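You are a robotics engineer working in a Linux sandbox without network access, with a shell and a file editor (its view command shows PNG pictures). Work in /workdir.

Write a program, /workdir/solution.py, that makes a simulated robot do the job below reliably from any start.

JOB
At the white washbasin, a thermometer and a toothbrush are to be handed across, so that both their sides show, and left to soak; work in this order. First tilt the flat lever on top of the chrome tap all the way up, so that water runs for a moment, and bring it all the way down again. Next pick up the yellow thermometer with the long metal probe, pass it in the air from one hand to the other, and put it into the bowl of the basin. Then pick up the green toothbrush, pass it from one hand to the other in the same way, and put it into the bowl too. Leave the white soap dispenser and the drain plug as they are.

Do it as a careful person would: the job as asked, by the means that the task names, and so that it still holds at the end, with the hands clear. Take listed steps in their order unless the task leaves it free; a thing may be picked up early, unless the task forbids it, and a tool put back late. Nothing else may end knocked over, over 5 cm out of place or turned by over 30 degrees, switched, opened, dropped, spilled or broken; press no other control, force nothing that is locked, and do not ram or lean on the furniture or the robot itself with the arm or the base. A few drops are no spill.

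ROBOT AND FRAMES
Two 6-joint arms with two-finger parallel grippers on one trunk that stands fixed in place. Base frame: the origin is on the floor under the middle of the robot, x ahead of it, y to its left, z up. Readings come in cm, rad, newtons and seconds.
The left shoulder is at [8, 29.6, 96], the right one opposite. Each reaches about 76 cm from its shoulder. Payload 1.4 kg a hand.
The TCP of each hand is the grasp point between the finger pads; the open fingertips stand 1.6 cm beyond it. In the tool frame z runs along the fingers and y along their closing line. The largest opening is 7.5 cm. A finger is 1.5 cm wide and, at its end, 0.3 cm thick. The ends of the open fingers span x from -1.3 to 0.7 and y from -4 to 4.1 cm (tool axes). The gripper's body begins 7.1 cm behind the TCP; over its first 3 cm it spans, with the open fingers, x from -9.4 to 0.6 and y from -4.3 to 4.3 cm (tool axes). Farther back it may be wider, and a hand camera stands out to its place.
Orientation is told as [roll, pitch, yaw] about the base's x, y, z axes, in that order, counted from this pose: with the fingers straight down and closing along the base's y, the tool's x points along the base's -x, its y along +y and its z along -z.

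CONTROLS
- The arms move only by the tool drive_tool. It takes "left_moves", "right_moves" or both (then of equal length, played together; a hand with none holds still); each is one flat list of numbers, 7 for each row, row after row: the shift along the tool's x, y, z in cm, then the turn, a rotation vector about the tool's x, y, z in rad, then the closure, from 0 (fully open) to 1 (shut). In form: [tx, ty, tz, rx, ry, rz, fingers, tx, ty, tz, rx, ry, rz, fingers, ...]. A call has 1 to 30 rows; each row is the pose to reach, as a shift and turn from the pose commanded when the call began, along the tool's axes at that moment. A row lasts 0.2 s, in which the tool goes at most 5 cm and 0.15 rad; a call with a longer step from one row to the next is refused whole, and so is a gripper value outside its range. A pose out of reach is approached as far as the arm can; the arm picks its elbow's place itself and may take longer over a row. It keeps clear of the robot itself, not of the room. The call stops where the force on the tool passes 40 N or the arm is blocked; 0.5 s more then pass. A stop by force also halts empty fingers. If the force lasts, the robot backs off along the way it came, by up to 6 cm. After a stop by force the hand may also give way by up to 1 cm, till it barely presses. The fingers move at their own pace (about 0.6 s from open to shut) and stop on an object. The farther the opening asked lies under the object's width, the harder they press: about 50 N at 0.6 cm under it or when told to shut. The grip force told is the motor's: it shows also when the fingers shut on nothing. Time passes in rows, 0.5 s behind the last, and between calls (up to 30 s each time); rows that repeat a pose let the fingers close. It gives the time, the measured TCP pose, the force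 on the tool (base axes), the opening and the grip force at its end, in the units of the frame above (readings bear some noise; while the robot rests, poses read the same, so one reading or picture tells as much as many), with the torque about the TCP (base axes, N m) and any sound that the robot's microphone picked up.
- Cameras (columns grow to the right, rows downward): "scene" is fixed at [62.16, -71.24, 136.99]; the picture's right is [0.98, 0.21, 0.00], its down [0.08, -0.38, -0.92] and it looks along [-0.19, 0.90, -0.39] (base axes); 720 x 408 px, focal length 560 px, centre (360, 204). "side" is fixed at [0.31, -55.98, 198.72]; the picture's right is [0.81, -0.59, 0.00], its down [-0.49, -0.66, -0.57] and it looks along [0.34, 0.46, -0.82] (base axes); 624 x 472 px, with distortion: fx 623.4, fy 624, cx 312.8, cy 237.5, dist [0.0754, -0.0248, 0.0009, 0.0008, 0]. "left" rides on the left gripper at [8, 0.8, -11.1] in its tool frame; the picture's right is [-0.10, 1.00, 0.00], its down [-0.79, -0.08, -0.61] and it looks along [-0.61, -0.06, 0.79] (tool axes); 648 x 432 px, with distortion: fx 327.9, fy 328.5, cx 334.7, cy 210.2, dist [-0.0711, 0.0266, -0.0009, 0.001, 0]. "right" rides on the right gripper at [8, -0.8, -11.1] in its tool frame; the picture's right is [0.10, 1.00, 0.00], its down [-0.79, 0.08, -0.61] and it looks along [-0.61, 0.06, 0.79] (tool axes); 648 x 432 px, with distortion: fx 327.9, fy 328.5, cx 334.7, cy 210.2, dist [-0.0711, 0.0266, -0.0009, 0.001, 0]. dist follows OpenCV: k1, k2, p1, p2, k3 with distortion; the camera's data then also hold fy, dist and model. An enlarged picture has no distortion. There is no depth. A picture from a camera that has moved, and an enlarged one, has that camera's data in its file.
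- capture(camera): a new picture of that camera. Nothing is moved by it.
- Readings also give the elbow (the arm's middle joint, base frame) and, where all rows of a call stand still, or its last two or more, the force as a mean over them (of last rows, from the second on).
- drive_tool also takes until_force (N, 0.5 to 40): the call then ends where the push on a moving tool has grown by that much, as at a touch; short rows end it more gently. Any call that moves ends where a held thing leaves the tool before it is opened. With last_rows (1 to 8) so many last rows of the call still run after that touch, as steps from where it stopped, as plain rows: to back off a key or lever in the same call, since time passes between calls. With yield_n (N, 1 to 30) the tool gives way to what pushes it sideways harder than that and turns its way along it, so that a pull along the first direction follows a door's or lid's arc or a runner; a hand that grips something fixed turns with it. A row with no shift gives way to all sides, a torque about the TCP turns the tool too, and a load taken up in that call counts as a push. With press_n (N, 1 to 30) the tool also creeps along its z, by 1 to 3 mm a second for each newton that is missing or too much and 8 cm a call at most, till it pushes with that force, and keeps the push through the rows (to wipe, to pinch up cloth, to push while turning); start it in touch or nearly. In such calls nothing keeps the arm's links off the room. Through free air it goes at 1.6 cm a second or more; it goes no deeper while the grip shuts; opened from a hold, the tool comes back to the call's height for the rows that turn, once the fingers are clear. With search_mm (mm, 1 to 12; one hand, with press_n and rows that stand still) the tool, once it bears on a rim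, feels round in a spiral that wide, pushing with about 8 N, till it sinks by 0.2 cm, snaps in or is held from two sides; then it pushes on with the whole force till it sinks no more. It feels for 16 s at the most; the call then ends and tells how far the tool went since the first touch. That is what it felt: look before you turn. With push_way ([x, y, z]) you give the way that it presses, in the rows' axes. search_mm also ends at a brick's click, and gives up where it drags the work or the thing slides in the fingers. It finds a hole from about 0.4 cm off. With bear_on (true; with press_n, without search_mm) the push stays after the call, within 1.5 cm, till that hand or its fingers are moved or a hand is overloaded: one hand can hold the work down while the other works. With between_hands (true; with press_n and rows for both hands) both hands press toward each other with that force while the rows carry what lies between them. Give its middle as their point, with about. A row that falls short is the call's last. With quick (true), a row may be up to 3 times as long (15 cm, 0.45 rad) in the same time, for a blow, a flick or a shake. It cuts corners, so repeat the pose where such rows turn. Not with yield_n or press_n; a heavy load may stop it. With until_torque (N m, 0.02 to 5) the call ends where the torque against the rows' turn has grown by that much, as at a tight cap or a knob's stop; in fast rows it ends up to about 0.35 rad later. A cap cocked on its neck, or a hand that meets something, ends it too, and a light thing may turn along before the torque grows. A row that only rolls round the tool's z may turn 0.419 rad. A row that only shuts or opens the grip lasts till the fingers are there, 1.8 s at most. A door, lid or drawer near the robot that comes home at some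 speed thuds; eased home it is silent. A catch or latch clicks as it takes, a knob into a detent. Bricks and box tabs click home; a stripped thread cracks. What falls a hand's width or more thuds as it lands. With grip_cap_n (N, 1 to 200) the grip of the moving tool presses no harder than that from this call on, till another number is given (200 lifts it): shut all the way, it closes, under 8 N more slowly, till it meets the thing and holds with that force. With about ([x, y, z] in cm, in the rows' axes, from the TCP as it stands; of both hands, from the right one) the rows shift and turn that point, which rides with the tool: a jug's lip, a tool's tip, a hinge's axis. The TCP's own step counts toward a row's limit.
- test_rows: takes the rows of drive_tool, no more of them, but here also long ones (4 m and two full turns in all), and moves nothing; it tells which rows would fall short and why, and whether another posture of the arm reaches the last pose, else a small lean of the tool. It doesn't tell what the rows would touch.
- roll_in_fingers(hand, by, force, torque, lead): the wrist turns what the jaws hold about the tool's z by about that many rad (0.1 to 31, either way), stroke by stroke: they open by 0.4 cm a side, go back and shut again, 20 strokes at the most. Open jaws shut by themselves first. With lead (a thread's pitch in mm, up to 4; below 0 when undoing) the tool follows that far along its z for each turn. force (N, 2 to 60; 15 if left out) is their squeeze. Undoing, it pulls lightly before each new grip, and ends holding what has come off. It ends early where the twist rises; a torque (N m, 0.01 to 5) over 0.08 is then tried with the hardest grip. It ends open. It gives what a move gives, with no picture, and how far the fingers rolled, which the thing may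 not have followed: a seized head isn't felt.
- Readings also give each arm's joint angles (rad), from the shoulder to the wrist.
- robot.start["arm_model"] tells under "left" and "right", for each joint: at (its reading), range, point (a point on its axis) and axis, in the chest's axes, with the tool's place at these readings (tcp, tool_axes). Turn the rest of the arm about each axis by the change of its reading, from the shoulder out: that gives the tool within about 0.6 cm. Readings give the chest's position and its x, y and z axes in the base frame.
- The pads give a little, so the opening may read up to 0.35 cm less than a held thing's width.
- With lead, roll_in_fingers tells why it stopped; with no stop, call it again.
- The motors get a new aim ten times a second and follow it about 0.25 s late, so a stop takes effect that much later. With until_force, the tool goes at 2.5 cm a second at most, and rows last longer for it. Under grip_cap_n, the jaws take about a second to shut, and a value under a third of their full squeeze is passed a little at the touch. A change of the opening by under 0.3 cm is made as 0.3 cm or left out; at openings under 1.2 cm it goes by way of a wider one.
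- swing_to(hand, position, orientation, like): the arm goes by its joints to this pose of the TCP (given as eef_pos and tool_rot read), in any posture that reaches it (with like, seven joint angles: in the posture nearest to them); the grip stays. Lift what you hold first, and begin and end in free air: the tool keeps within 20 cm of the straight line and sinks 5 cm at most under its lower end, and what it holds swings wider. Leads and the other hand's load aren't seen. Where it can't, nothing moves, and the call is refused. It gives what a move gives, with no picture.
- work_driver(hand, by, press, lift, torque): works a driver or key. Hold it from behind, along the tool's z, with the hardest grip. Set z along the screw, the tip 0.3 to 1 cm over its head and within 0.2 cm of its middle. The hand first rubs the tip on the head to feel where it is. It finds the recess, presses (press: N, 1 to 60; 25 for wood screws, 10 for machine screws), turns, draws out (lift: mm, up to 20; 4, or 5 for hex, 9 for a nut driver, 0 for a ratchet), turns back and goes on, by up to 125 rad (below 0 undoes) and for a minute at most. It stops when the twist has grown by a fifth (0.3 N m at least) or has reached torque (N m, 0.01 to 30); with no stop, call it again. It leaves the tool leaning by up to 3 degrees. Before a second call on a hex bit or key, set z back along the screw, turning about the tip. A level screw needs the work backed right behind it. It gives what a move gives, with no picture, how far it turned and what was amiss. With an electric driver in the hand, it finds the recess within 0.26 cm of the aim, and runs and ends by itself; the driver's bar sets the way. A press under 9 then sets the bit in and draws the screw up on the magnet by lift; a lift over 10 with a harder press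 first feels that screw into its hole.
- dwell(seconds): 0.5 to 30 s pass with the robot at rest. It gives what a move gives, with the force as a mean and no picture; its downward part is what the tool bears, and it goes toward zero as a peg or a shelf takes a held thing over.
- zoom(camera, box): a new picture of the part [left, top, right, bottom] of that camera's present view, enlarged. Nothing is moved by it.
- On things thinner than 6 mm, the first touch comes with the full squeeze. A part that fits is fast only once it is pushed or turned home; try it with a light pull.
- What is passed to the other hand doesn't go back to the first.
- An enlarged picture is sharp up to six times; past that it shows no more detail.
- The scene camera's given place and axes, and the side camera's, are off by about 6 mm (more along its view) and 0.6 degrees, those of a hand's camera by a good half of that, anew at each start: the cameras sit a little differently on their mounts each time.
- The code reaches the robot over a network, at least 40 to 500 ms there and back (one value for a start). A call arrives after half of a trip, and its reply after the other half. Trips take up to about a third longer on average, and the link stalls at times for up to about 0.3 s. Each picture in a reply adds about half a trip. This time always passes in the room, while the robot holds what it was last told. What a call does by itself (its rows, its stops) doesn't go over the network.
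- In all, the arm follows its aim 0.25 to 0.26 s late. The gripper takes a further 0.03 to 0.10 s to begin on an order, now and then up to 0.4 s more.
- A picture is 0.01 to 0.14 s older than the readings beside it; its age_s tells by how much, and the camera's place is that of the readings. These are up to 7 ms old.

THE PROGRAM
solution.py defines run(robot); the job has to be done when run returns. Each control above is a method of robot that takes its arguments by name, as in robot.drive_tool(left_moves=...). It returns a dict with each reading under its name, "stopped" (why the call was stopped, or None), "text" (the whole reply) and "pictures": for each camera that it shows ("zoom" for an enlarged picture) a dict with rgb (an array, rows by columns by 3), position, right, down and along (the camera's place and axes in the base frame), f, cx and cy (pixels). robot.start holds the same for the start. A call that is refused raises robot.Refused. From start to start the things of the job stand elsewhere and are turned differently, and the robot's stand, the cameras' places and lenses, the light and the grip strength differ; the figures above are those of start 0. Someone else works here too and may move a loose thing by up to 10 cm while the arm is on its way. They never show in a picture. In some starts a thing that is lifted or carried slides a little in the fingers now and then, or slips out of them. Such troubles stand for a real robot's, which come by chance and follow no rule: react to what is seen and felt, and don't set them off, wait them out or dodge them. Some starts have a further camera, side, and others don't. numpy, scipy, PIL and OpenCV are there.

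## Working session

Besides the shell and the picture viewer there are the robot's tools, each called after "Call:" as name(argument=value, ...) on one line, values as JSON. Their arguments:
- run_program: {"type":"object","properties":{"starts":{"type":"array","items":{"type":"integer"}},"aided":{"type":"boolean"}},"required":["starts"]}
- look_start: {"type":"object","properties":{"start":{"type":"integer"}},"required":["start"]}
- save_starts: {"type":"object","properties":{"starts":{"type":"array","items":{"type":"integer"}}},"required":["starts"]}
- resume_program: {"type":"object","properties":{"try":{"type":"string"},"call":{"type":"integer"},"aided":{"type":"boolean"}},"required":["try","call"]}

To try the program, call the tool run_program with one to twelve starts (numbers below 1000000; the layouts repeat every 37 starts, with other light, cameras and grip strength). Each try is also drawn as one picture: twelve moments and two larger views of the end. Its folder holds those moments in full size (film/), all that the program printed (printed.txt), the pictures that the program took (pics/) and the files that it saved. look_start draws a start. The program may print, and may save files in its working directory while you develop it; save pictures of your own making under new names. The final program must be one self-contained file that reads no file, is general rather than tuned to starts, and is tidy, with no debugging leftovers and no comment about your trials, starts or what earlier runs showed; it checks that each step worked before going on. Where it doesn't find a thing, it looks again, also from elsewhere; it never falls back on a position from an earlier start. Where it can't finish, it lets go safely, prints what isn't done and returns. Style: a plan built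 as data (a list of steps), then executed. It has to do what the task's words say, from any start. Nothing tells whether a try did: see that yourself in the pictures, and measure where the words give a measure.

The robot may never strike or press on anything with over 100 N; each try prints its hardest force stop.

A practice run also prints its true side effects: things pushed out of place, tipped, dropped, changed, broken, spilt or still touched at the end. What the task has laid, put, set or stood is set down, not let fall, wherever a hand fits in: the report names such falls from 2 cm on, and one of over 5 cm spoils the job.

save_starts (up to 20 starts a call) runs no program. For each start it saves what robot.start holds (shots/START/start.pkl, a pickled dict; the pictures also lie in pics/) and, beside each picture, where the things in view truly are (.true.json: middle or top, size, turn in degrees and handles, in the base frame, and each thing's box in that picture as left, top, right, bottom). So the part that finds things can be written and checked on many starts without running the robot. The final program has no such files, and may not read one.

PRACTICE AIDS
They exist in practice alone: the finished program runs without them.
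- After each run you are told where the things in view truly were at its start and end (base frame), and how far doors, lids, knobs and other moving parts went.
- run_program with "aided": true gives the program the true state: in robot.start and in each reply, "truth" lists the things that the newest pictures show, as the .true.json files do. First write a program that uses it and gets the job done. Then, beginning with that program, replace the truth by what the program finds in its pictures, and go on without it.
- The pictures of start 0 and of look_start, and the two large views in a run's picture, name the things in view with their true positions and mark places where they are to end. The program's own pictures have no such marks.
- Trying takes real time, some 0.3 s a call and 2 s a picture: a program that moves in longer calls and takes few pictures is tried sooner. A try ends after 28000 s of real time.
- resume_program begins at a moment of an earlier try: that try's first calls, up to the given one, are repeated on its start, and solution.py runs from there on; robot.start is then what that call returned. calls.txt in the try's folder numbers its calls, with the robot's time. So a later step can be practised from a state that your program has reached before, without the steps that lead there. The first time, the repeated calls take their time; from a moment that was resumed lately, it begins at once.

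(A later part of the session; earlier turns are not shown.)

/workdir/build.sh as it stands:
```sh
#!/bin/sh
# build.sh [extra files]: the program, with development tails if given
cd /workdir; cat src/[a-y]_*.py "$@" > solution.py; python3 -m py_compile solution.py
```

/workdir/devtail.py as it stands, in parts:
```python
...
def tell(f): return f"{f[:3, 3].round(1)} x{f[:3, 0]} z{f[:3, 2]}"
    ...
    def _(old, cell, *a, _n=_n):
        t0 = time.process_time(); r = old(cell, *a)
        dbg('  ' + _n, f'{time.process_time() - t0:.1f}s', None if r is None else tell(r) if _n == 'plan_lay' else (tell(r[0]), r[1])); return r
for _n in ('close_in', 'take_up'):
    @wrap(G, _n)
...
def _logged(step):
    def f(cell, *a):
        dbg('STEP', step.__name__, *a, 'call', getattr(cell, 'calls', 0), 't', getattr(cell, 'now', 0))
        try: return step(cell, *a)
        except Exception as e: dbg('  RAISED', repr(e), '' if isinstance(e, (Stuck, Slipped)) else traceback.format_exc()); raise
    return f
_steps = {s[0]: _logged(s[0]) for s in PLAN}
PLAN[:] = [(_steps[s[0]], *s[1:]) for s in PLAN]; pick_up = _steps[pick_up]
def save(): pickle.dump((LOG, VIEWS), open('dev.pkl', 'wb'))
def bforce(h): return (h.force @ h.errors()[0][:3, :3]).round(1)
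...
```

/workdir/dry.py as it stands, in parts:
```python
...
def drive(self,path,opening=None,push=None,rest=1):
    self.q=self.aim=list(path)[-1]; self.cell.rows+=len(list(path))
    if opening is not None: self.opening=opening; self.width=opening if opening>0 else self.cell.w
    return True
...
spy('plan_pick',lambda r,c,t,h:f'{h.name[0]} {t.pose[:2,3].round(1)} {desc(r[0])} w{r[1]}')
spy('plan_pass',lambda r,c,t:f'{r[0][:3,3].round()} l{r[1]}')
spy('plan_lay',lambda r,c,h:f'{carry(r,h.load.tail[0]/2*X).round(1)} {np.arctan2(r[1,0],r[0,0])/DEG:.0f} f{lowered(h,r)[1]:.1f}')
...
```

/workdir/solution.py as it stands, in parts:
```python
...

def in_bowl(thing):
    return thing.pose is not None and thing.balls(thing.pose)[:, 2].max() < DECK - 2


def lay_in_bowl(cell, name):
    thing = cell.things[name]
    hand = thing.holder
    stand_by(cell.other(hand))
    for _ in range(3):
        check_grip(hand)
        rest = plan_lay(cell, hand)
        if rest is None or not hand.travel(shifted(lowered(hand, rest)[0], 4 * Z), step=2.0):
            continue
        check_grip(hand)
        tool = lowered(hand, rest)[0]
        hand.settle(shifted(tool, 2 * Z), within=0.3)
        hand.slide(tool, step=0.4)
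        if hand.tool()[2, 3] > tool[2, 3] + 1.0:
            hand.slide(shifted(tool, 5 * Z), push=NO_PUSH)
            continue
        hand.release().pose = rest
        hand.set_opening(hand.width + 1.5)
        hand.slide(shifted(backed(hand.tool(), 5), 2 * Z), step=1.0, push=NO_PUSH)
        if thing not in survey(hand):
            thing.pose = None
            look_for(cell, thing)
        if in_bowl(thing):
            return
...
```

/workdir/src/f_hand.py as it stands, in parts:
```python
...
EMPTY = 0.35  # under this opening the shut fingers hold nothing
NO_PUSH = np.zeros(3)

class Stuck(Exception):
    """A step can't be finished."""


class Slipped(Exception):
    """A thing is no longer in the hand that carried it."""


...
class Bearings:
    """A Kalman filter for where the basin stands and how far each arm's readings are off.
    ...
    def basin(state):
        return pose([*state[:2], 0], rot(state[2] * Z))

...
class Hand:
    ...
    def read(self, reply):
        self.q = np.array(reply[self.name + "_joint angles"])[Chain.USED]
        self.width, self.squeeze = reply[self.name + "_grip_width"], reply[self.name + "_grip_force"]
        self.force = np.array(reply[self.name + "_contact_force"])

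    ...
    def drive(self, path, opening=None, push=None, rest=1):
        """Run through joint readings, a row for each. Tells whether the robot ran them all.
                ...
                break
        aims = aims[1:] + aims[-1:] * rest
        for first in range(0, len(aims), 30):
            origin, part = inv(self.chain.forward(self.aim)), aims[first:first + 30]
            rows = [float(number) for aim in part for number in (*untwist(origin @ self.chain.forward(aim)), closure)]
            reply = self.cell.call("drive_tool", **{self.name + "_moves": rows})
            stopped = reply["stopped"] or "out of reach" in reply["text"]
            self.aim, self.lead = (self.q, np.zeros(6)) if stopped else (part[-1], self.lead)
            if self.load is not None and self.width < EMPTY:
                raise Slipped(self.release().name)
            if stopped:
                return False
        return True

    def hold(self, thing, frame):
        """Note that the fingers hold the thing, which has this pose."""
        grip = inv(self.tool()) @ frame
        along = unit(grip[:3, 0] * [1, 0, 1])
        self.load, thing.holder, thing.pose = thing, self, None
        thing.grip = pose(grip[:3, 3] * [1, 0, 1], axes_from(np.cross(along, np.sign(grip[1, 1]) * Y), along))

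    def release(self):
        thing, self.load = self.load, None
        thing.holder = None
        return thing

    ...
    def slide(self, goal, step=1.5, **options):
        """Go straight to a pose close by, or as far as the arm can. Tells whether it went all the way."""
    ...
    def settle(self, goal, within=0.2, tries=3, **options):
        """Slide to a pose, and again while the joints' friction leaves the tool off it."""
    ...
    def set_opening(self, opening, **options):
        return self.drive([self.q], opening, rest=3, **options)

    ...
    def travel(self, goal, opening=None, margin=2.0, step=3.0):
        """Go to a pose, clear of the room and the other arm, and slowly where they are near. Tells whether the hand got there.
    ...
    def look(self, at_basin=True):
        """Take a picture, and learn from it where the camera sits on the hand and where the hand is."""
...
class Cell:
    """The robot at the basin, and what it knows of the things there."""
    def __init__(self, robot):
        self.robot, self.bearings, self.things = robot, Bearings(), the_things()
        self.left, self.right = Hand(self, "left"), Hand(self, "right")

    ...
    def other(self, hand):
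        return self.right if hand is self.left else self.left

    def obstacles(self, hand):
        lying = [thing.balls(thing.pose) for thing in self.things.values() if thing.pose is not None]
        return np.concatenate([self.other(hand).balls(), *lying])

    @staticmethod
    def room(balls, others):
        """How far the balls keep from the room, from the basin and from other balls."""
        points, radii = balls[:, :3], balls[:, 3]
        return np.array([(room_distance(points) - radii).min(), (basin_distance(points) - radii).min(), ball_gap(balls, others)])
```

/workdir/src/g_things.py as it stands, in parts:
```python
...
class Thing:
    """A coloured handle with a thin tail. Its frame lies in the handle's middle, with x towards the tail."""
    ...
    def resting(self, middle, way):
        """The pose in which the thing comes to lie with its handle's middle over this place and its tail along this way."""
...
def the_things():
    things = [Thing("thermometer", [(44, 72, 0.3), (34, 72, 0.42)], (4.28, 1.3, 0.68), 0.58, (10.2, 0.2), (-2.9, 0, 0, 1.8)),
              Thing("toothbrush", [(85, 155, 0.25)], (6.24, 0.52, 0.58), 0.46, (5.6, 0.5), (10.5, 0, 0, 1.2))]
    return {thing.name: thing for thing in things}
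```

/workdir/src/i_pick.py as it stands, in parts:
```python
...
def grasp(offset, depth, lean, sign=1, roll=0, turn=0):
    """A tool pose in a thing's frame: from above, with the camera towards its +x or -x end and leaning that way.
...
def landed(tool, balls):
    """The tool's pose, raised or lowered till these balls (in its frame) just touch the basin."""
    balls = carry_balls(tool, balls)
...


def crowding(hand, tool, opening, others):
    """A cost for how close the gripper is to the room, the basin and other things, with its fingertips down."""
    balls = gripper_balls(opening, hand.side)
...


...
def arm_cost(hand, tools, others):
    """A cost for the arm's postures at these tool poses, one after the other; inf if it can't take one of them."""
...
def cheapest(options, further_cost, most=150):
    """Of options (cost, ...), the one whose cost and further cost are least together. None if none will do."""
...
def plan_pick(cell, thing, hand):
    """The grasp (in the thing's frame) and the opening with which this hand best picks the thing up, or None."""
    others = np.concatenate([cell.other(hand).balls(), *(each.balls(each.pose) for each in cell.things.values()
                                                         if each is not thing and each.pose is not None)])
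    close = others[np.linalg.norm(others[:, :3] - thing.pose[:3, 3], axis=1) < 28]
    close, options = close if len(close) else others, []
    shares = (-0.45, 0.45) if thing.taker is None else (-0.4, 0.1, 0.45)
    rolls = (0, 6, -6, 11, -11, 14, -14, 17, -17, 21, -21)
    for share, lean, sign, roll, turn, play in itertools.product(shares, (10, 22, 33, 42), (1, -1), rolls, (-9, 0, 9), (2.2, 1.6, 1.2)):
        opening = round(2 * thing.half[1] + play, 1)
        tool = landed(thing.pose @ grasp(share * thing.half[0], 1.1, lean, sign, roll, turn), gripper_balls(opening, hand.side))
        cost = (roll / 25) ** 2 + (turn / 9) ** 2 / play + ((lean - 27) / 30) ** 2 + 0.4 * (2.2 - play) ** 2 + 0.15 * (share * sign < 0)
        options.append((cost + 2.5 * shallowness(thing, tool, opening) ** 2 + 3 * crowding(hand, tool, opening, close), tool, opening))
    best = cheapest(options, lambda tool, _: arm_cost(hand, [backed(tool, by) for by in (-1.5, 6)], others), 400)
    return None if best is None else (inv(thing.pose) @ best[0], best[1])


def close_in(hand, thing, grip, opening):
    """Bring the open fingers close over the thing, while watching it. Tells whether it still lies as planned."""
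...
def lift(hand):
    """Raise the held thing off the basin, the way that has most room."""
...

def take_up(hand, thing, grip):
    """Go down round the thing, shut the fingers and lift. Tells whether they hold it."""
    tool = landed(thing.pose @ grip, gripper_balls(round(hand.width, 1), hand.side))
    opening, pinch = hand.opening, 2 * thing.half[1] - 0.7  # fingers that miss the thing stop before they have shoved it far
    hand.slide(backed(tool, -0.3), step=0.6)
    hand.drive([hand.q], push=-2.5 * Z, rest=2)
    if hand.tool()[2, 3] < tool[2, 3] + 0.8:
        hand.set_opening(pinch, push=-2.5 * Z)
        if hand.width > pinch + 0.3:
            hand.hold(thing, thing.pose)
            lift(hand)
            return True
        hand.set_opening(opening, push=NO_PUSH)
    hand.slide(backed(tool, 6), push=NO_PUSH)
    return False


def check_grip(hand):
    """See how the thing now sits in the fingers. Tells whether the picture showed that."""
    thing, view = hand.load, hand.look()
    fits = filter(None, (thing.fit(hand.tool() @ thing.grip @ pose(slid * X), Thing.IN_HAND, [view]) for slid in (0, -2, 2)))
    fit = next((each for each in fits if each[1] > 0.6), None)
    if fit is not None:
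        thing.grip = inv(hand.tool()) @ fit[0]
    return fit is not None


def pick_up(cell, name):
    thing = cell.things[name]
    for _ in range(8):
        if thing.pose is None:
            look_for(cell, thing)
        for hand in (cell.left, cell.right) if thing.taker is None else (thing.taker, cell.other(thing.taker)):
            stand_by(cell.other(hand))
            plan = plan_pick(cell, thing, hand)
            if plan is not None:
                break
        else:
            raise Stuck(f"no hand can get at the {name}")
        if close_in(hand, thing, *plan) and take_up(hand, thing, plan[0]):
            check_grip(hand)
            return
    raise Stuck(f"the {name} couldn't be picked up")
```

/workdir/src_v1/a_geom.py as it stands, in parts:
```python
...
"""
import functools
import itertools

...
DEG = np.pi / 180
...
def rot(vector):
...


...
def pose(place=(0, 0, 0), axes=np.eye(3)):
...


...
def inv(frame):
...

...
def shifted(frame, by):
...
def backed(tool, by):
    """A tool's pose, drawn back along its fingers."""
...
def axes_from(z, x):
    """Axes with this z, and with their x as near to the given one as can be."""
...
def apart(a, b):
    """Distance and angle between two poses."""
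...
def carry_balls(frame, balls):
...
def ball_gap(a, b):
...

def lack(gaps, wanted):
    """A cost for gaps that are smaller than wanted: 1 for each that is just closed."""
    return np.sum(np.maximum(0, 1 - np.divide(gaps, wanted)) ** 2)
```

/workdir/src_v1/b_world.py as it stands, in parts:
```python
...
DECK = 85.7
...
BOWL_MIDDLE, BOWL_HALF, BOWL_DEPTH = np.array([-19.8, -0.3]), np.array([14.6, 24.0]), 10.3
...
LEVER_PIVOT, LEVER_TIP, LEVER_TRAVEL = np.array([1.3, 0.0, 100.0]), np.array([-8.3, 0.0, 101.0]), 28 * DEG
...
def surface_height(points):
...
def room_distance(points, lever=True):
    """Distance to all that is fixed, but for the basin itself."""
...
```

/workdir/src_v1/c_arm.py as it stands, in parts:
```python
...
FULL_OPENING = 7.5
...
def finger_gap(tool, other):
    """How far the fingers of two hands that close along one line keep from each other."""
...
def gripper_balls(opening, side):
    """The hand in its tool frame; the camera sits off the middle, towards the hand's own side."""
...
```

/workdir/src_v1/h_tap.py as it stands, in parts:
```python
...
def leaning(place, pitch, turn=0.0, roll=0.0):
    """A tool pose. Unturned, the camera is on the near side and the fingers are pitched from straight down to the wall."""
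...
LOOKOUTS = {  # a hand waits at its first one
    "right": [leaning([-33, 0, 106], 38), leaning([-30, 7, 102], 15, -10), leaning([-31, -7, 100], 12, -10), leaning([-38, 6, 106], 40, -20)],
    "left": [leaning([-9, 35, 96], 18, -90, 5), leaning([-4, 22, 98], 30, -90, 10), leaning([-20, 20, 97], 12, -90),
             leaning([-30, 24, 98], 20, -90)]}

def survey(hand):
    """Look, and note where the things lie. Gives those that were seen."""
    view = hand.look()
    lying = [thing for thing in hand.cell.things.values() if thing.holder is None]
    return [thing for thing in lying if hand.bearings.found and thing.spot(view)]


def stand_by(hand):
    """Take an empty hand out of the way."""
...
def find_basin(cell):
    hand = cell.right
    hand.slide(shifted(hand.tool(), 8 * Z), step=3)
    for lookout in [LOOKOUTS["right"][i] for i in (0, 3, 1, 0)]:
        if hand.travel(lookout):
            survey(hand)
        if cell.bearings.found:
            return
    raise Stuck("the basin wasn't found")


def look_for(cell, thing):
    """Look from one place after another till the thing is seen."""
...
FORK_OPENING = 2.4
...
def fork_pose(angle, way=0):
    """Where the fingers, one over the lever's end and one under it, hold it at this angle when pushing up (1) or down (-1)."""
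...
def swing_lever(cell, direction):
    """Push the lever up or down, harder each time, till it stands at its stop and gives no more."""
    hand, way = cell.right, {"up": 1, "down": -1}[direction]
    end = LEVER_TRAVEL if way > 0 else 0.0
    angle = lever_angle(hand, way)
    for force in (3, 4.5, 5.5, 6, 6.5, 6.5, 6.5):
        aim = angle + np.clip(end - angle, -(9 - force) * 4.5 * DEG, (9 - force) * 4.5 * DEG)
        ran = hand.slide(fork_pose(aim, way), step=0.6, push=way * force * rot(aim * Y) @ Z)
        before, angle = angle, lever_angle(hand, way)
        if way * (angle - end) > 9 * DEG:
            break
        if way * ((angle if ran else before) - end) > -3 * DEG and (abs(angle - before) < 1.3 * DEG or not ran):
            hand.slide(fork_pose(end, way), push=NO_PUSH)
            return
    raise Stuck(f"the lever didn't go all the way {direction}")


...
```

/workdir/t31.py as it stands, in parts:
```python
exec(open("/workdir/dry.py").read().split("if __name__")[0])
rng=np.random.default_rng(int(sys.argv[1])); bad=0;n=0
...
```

```bash
cd /workdir && python3 - <<'E'
def sub(f,a,b):
    s=open(f).read(); assert a in s,(f,a); open(f,'w').write(s.replace(a,b))
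f='src/a_geom.py'
sub(f,'import functools\n','import collections\nimport contextlib\nimport functools\n')
sub(f,'.min()\n\n\n\n\ndef lack','.min()\n\n\ndef lack')
f='src/f_hand.py'
sub(f,'''class Stuck(Exception):
    """A step can't be finished."""


class Slipped(Exception):
    """A thing is no longer in the hand that carried it."""
''','''class Setback(Exception):
    """A step didn't work, or a thing has slipped out of the fingers."""
''')
sub(f,'''            if self.load is not None and self.width < EMPTY:
                raise Slipped(self.release().name)
            if stopped:
                return False
        return True
''','''            self.feel_load()
            if stopped:
                return False
        return True

    def feel_load(self):
        if self.load is not None and self.width < EMPTY:
            raise Setback(f"the {self.release().name} slipped out of the fingers")
''')
sub(f,'''        self.robot, self.bearings, self.things = robot, Bearings(), the_things()
''','''        self.robot, self.bearings, self.things, self.lever = robot, Bearings(), the_things(), 0.0
''')
sub(f,'''    def obstacles(self, hand):
        lying = [thing.balls(thing.pose) for thing in self.things.values() if thing.pose is not None]
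        return np.concatenate([self.other(hand).balls(), *lying])
''','''    def lying(self, but=None):
        """The balls of the things that are known to lie somewhere, and one on the floor so that there always is one."""
        return np.concatenate([np.zeros((1, 4)), *(thing.balls(thing.pose) for thing in self.things.values()
                                                   if thing is not but and thing.pose is not None)])

    def obstacles(self, hand, but=None):
        return np.r_[self.other(hand).balls(), self.lying(but)]
''')
f='src/h_tap.py'
sub(f,'Stuck(','Setback(')
sub(f,'''def survey(hand):
    """Look, and note where the things lie. Gives those that were seen."""
    view = hand.look()
    lying = [thing for thing in hand.cell.things.values() if thing.holder is None]
''','''def survey(hand, view=None):
    """Look, and note where the things lie. Gives those that were seen."""
    view = view or hand.look()
    lying = [thing for thing in hand.cell.things.values() if thing.holder is None]
''')
sub(f,'''    hand = cell.right
    for _ in range(3):
        if hand.travel(backed(fork_pose(0), 7), FORK_OPENING):
            hand.look()
            hand.settle(backed(fork_pose(0), 3.5))
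            if hand.slide(fork_pose(0)) and apart(hand.tool(), fork_pose(0))[0] < 0.9:
                return
            hand.slide(backed(fork_pose(0), 7), push=NO_PUSH)
''','''    hand, goal = cell.right, fork_pose(cell.lever)
    for _ in range(3):
        if hand.travel(backed(goal, 7), FORK_OPENING):
            hand.look()
            hand.settle(backed(goal, 3.5))
            if hand.slide(goal) and apart(hand.tool(), goal)[0] < 0.9:
                return
            hand.slide(backed(goal, 7), push=NO_PUSH)
''')
sub(f,'''    for force in (3, 4.5, 5.5, 6, 6.5, 6.5, 6.5):
''','''    for stroke, force in enumerate((3, 4.5, 5.5, 6, 6.5, 6.5, 6.5)):
''')
sub(f,'''        if way * (angle - end) > 9 * DEG:
            break
        if way * ((angle if ran else before) - end) > -3 * DEG and (abs(angle - before) < 1.3 * DEG or not ran):
            hand.slide(fork_pose(end, way), push=NO_PUSH)
            return
    raise Setback(f"the lever didn't go all the way {direction}")
''','''        if way * (angle - end) > 10 * DEG:
            raise Setback("the fingers came off the lever")
        cell.lever = np.clip(angle if ran else before, 0, LEVER_TRAVEL)
        if abs(cell.lever - end) < max(3, stroke) * DEG and (abs(angle - before) < 1.3 * DEG or not ran):
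            cell.lever = end
            hand.slide(fork_pose(end, way), push=NO_PUSH)
            return
    raise Setback(f"the lever didn't go all the way {direction}")
''')
sub(f,'''    hand = cell.right
    if not hand.slide(backed(fork_pose(0, -1), 8), push=NO_PUSH):
''','''    if not cell.right.slide(backed(fork_pose(cell.lever, -1), 8), push=NO_PUSH):
''')
f='src/i_pick.py'
sub(f,'Stuck(','Setback(')
sub(f,'''    others = np.concatenate([cell.other(hand).balls(), *(each.balls(each.pose) for each in cell.things.values()
                                                         if each is not thing and each.pose is not None)])
    close = others[np.linalg.norm(others[:, :3] - thing.pose[:3, 3], axis=1) < 28]
    close, options = close if len(close) else others, []
''','''    lying, others, options = cell.lying(but=thing), cell.obstacles(hand, but=thing), []
''')
sub(f,'crowding(hand, tool, opening, close)','crowding(hand, tool, opening, lying)')
sub(f,'''    opening, pinch = hand.opening, 2 * thing.half[1] - 0.7  # fingers that miss the thing stop before they have shoved it far
    hand.slide(backed(tool, -0.3), step=0.6)
    hand.drive([hand.q], push=-2.5 * Z, rest=2)
    if hand.tool()[2, 3] < tool[2, 3] + 0.8:
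        hand.set_opening(pinch, push=-2.5 * Z)
        if hand.width > pinch + 0.3:
            hand.hold(thing, thing.pose)
            lift(hand)
            return True
        hand.set_opening(opening, push=NO_PUSH)
''','''    hand.slide(backed(tool, -0.3), step=0.6)
    hand.drive([hand.q], push=-2.5 * Z, rest=2)
    if hand.tool()[2, 3] < tool[2, 3] + 0.8 and pinch(hand, thing, push=-2.5 * Z):
        hand.hold(thing, thing.pose)
        lift(hand)
        return True
''')
sub(f,'''def take_up(hand, thing, grip):''','''def pinch(hand, thing, **options):
    """Close the fingers on the thing's handle, and tell whether they hold it. If they miss, they stop early and open again."""
    before, width = hand.opening, 2 * thing.half[1]
    hand.set_opening(width - 0.7, **options)
    if -0.4 < hand.width - width < 0.7:
        return True
    hand.set_opening(before, push=NO_PUSH)
    return False


def take_up(hand, thing, grip):''')
sub(f,'''    """See how the thing now sits in the fingers. Tells whether the picture showed that."""
    thing, view = hand.load, hand.look()
    fits = filter(None, (thing.fit(hand.tool() @ thing.grip @ pose(slid * X), Thing.IN_HAND, [view]) for slid in (0, -2, 2)))
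    fit = next((each for each in fits if each[1] > 0.6), None)
    if fit is not None:
        thing.grip = inv(hand.tool()) @ fit[0]
    return fit is not None
''','''    """See how the thing now sits in the fingers; it may have slid along them or swung between them. Gives the view."""
    thing, view = hand.load, hand.look()
    for swung, slid in ((0, 0), (0, -2), (0, 2), (-25, 0), (25, 0), (0, -4), (0, 4)):
        fit = thing.fit(hand.tool() @ pose(axes=rot(swung * DEG * Y)) @ thing.grip @ pose(slid * X), Thing.IN_HAND, [view])
        if fit is not None and fit[1] > 0.6:
            thing.grip = inv(hand.tool()) @ fit[0]
            break
    return view
''')
s=open(f).read(); s=s[:s.index('def pick_up(')]+'''def in_bowl(thing):
    return thing.pose is not None and thing.balls(thing.pose)[:, 2].max() < DECK - 2


def pick_up(cell, name):
    """Take the thing in a hand. One that fell into the bowl after it was passed stays there if its taker can't get at it."""
    thing = cell.things[name]
    for _ in range(6):
        if thing.pose is None:
            look_for(cell, thing)
        soaking = thing.taker is not None and in_bowl(thing)
        hands = [cell.left, cell.right] if thing.taker is None else [thing.taker] + [cell.other(thing.taker)] * (not soaking)
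        for hand in hands:
            stand_by(cell.other(hand))
            plan = plan_pick(cell, thing, hand)
            if plan is not None:
                break
        else:
            if soaking:
                return
            thing.pose = None
            raise Setback(f"no hand can get at the {name}")
        if close_in(hand, thing, *plan) and take_up(hand, thing, plan[0]):
            check_grip(hand)
            return
    raise Setback(f"the {name} couldn't be picked up")
'''; open(f,'w').write(s)
E
cat > src/j_pass.py <<'E'


# ---------------------------------------------------------------- passing across

OPPOSITE = pose(axes=rot(np.pi * X))


def seat(thing):
    """A frame of the held thing, in the tool's: along the handle towards the camera, and with its z towards the hand."""
    along = thing.grip[:3, 0] * np.sign(thing.grip[0, 0])
    return pose(thing.grip[:3, 3], axes_from(np.cross(Y, along), along))


def second_grasp(thing, lean):
    """Where the other hand takes the held thing, from the opposite side: its tool's pose in the holder's tool frame."""
    def cost(tool):
        return lack(finger_gap(np.eye(4), tool), 2.2) + 0.05 * (np.linalg.norm(tool[:3, 3] - thing.grip[:3, 3]) / thing.half[0]) ** 2

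    offsets = np.linspace(-1, 1, 21) * (thing.half[0] - 1.7)
    return min((seat(thing) @ OPPOSITE @ grasp(offset, 0.3, lean) for offset in offsets), key=cost)


def reach_cost(taker, tool):
    return arm_cost(taker, [backed(tool, by) for by in (-2.5, 0, 8)], taker.cell.lying())


def plan_pass(cell, thing):
    """The giver's tool pose over the bowl, or None. Both cameras are on the robot's side."""
    giver, taker, lying = thing.holder, cell.other(thing.holder), cell.lying()
    grasps, options = {lean: second_grasp(thing, lean) for lean in (18, 28)}, []
    held = np.r_[gripper_balls(6.0, giver.side), thing.balls(thing.grip)]
    for x, y, z, heading, roll in itertools.product((-21, -24), (2, 6), (92, 95), (120, 135, 150, 165), (-20, 0, 20)):
        axes = rot(heading * DEG * Z) @ rot(roll * DEG * X) @ axes_from(-giver.side * Y, X)
        tool = pose([x, y, z], axes) @ inv(seat(thing))
        for lean, second in grasps.items():
            both = carry_balls(tool, np.r_[held, carry_balls(second, gripper_balls(FULL_OPENING, taker.side))])
            cost = 3 * lack(cell.room(both, lying), 3.5) + 0.05 * (z - 92) + 0.02 * np.hypot(x + 21, y - 2) + (roll / 60) ** 2
            options.append((cost + 0.1 * (lean < 20), tool, tool @ second))
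    best = cheapest(options, lambda tool, second: arm_cost(giver, [tool], lying) + reach_cost(taker, second))
    return None if best is None else best[0]


def reach_across(giver, taker):
    """Bring the taker's open fingers round the held thing. Gives the thing's pose as the taker sees it, or None."""
    thing, views = giver.load, []
    frame = giver.tool() @ thing.grip
    lean = min((12, 18, 23, 28, 33), key=lambda each: ((each - 26) / 25) ** 2 + reach_cost(taker, giver.tool() @ second_grasp(thing, each)))
    for distance in (7.0, 3.5, 0.0):
        giver.feel_load()
        goal = backed(frame @ inv(thing.grip) @ second_grasp(thing, lean), distance)
        if not (taker.settle(goal, within=0.25, step=1.0) if views else taker.travel(goal, FULL_OPENING - 1.5)):
            return None
        views.append(taker.look(at_basin=not views))
        fit = thing.fit(giver.tool() @ thing.grip, Thing.OFFERED, views)
        frame = frame if fit is None else fit[0]
    return frame


def pass_across(cell, name):
    thing = cell.things[name]
    if thing.holder in (None, thing.taker):
        return
    giver, taker = thing.holder, cell.other(thing.holder)
    for _ in range(4):
        offer = plan_pass(cell, thing)
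        if offer is None or not giver.travel(offer, step=2.0):
            stand_by(taker)
            check_grip(giver)
            continue
        check_grip(giver)
        frame = reach_across(giver, taker)
        if frame is not None and pinch(taker, thing):
            taker.hold(giver.release(), frame)
            thing.taker = taker
            giver.set_opening(taker.width + 2.5)
            giver.slide(backed(giver.tool(), 7), step=1.0, push=NO_PUSH)
            taker.set_opening(0, push=NO_PUSH)
            return
        if apart(taker.tool(), giver.tool())[0] < 12:
            taker.slide(backed(taker.tool(), 6), push=NO_PUSH)
    raise Setback(f"the {name} couldn't be passed across")


# ---------------------------------------------------------------- laying in the bowl

def touching_down(hand, tool):
    """The tool's pose, raised or lowered till the held thing or the opened fingers are just over the basin."""
    thing = hand.load
    fingers = gripper_balls(round(hand.width + 1.2, 1), hand.side)
    return landed(tool, np.r_[fingers, thing.balls(thing.grip), carry_balls(thing.grip, thing.spared)])


def lowered(hand, rest):
    """The tool's pose when the held thing is as near to this resting pose as the fingers let it come, and its fall from there."""
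    sign = np.sign(hand.load.grip[0, 0])
    tool = pose(rest[:3, 3], axes_from(rest[:3, 2], sign * rest[:3, 0])) @ inv(seat(hand.load))
    down = touching_down(hand, tool)
    return down, down[2, 3] - tool[2, 3]


def plan_lay(cell, hand):
    """Where in the bowl the held thing is best laid, or None."""
    thing, lying, others, options = hand.load, cell.lying(), cell.obstacles(hand), []
    for x, y, heading in itertools.product(np.arange(-28, -11, 1.5), np.arange(-12, 15, 2), np.arange(0, 360, 15)):
        way = rot(heading * DEG * Z) @ X
        rest = thing.resting(np.array([x, y, 0]) - thing.tail[0] / 2 * way, way)
        balls = thing.balls(rest)
        gaps = (room_distance(balls[:, :3]) - balls[:, 3]).min(), ball_gap(balls, lying)
        height = balls[:, 2].max() - (DECK - BOWL_DEPTH)
        if min(gaps) > 0.8 and height < 4.5:
            tool, fall = lowered(hand, rest)
            hollow = rest[2, 3] - surface_height(rest[:3, 3]) - thing.half[2]
            cost = 2 * lack(gaps, 2.5) + (height / 4) ** 2 + 0.3 * fall + 0.5 * hollow + (np.hypot(*[x, y] - BOWL_MIDDLE) / 12) ** 2
            options.append((cost + 3 * crowding(hand, tool, round(hand.width + 1.5, 1), lying), rest, tool))
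    best = cheapest(options, lambda _, tool: arm_cost(hand, [tool, shifted(tool, 5 * Z)], others), 300)
    return None if best is None else best[0]


def let_go(hand, rest):
    """Open the fingers, and take the hand away from the thing, which is to come to this pose."""
    hand.release().pose = rest
    hand.set_opening(hand.width + 1.5)
    hand.slide(shifted(backed(hand.tool(), 5), 2 * Z), step=1.0, push=NO_PUSH)


def lay_in_bowl(cell, name):
    thing = cell.things[name]
    hand = thing.holder
    if hand is None:
        return
    stand_by(cell.other(hand))
    for _ in range(4):
        check_grip(hand)
        rest = plan_lay(cell, hand)
        if rest is None or not hand.travel(shifted(lowered(hand, rest)[0], 4 * Z), step=2.0):
            continue
        survey(hand, check_grip(hand))
        if ball_gap(thing.balls(rest), cell.lying()) < 0.2:
            continue
        tool = lowered(hand, rest)[0]
        hand.settle(shifted(tool, 2 * Z), within=0.3)
        hand.slide(tool, step=0.4)
        if hand.tool()[2, 3] > tool[2, 3] + 1.0:
            hand.slide(shifted(tool, 5 * Z), push=NO_PUSH)
            continue
        let_go(hand, rest)
        if thing not in survey(hand):
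            thing.pose = None
            look_for(cell, thing)
        if in_bowl(thing):
            return
        break
    raise Setback(f"the {name} didn't come to lie in the bowl")


def set_down(cell, name):
    """Lower a thing that is still held onto the basin, with no regard to how it will lie, and let it go."""
    hand = cell.things[name].holder
    if hand is not None:
        hand.travel(leaning([-24, 8 * hand.side, DECK + 3], 0, -45 * hand.side - 45))
        hand.slide(touching_down(hand, hand.tool()), step=0.5)
        let_go(hand, None)
E
cat > src/k_run.py <<'E'


# ---------------------------------------------------------------- the job

def look_over(cell):
    """Let the left hand find its bearings, and both hands see the things."""
    for hand, lookout in ((cell.right, 0), (cell.left, 0), (cell.left, 1)):
        if hand.travel(LOOKOUTS[hand.name][lookout], FULL_OPENING):
            survey(hand)


def stand_back(cell):
    if not all([stand_by(cell.left), stand_by(cell.right)]):
        raise Setback("the hands didn't come clear")


Step = collections.namedtuple("Step", "part action arguments", defaults=[()])
TRIES = 5  # for each part of the job; after a setback that part is begun again

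PLAN = [
    Step("finding the basin", find_basin),
    Step("running the tap", fork_lever),
    Step("running the tap", swing_lever, ["up"]),
    Step("running the tap", let_run, [1.0]),
    Step("running the tap", swing_lever, ["down"]),
    Step("running the tap", leave_lever),
    Step("looking for the things", look_over),
    *(Step(f"handing the {name} across into the bowl", action, [name])
      for name in ("thermometer", "toothbrush") for action in (pick_up, pass_across, lay_in_bowl)),
    Step("taking the hands away", stand_back),
]


def make_safe(cell):
    """Leave the tap shut, what is held laid down and the hands clear, as far as each of these can be done."""
    at_lever = apart(cell.right.tool(), fork_pose(cell.lever))[0] < 3
    actions = [(swing_lever, "down"), (leave_lever,)] * bool(at_lever)
    actions += [(action, name) for name in cell.things for action in (lay_in_bowl, set_down)]
    for action, *arguments in actions + [(stand_back,)] * cell.bearings.found:
        with contextlib.suppress(Setback, cell.robot.Refused):
            action(cell, *arguments)


def run(robot):
    cell, parts, setbacks, index = Cell(robot), [step.part for step in PLAN], collections.Counter(), 0
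    while index < len(PLAN):
        step = PLAN[index]
        try:
            step.action(cell, *step.arguments)
            index += 1
        except (Setback, robot.Refused, np.linalg.LinAlgError) as trouble:
            make_safe(cell)
            setbacks[step.part] += 1
            index = parts.index(step.part)
            if setbacks[step.part] == TRIES:
                print(f"Not done: {', '.join(dict.fromkeys(parts[index:]))} ({trouble}).")
                return
E
python3 - <<'E'
s=open('/workdir/devtail.py').read()
s=s.replace("None if r is None else tell(r) if _n == 'plan_lay' else","None if r is None else tell(r) if _n != 'plan_pick' else")
s=s.replace("(Stuck, Slipped)","Setback")
a=s.index("_steps = {"); b=s.index("def save()")
s=s[:a]+"PLAN[:] = [s._replace(action=_logged(s.action)) for s in PLAN]; make_safe = _logged(make_safe)\n"+s[b:]
s=s.replace("for _n in ('close_in', 'take_up'):","for _n in ('close_in', 'take_up'):")
open('/workdir/devtail.py','w').write(s)
s=open('/workdir/dry.py').read()
s=s.replace("def survey(hand):","def survey(hand,view=None):").replace("Stuck","Setback").replace("f'{r[0][:3,3].round()} l{r[1]}'","f'{r[:3,3].round()}'").replace("self.width=opening if opening>0 else self.cell.w","self.width=opening if opening>getattr(self.cell,'w',0)-0.6 else self.cell.w")
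open('/workdir/dry.py','w').write(s)
E
./build.sh devtail.py && (N= python3 dry.py 19 0 > o1.txt 2>&1 & N= python3 dry.py 16 23 > o2.txt 2>&1; wait; cat o1.txt o2.txt)
```

```text
19
    pick 1.6s l [ 3.  16.8] off  1.4 sg -1 lean 30 roll  17 turn -9 w3.8 | pass 1.0s [-22.   2.  95.] | lay 4.2s [-25.   -2.   76.5] -90 f1.0
    pick 1.2s l [-2.6 10.8] off  3.4 sg +1 lean 33 roll   0 turn 0 w3.2 | pass 0.5s [-23.   5.  95.] | lay 5.4s [-19.   10.   77.3] 165 f0.2
0
    pick 2.4s l [ 1.6 13. ] off -1.4 sg +1 lean 31 roll  11 turn 9 w4.2 | pass 1.1s [-19.   6.  95.] | lay 3.8s [-25.   -2.   76.6] 105 f1.1
    pick 1.0s l [-9.3 24.8] off  3.2 sg +1 lean 22 roll   0 turn -0 w3.2 | pass 0.5s [-23.   5.  95.] | lay 3.7s [-19.   10.   77.3] 165 f0.2
16
    pick 1.4s l [2.  7.6] off -1.2 sg +1 lean 39 roll  17 turn 9 w4.2 | pass 1.0s [-19.   6.  95.] | lay 3.9s [-25.   -2.   76.6] 105 f1.1
    pick 2.1s l [-2.1 15.4] off  3.4 sg +1 lean 33 roll   6 turn 0 w3.2 | pass 0.8s [-23.   5.  95.] | lay 3.8s [-19.   10.   77.3] 165 f0.2
23
    pick 2.1s l [-0.9 19. ] off  1.3 sg -1 lean 33 roll   6 turn 0 w4.8 | pass 0.5s [-22.   2.  95.] | lay 3.7s [-23.5   0.   76.3] -90 f1.1
    pick 1.5s l [-10.8  26.3] off -3.2 sg -1 lean 22 roll   0 turn 0 w3.2 | pass 0.4s [-26.   5.  95.] | lay 4.2s [-28.   0.  77.] -90 f1.5
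```

```bash
cd /workdir && python3 - <<'E'
def sub(f,a,b):
    s=open(f).read(); assert a in s,(f,a); open(f,'w').write(s.replace(a,b))
sub('src/i_pick.py','hand.set_opening(width - 0.7, **options)','hand.set_opening(width - 0.7 if width > 2 else 0, **options)')
sub('src/i_pick.py','If they miss, they stop early and open again."""','If not, open them again.\n\n    On a wide handle they are told to stop early, so that one finger alone can\'t shove it far.\n    """')
sub('src/j_pass.py','leaning([-24, 8 * hand.side, DECK + 3], 0, -45 * hand.side - 45)','leaning([-24, 5, DECK], 0, -90 if hand is cell.left else 0)')
E
./build.sh devtail.py
```

```text
(no output)
```

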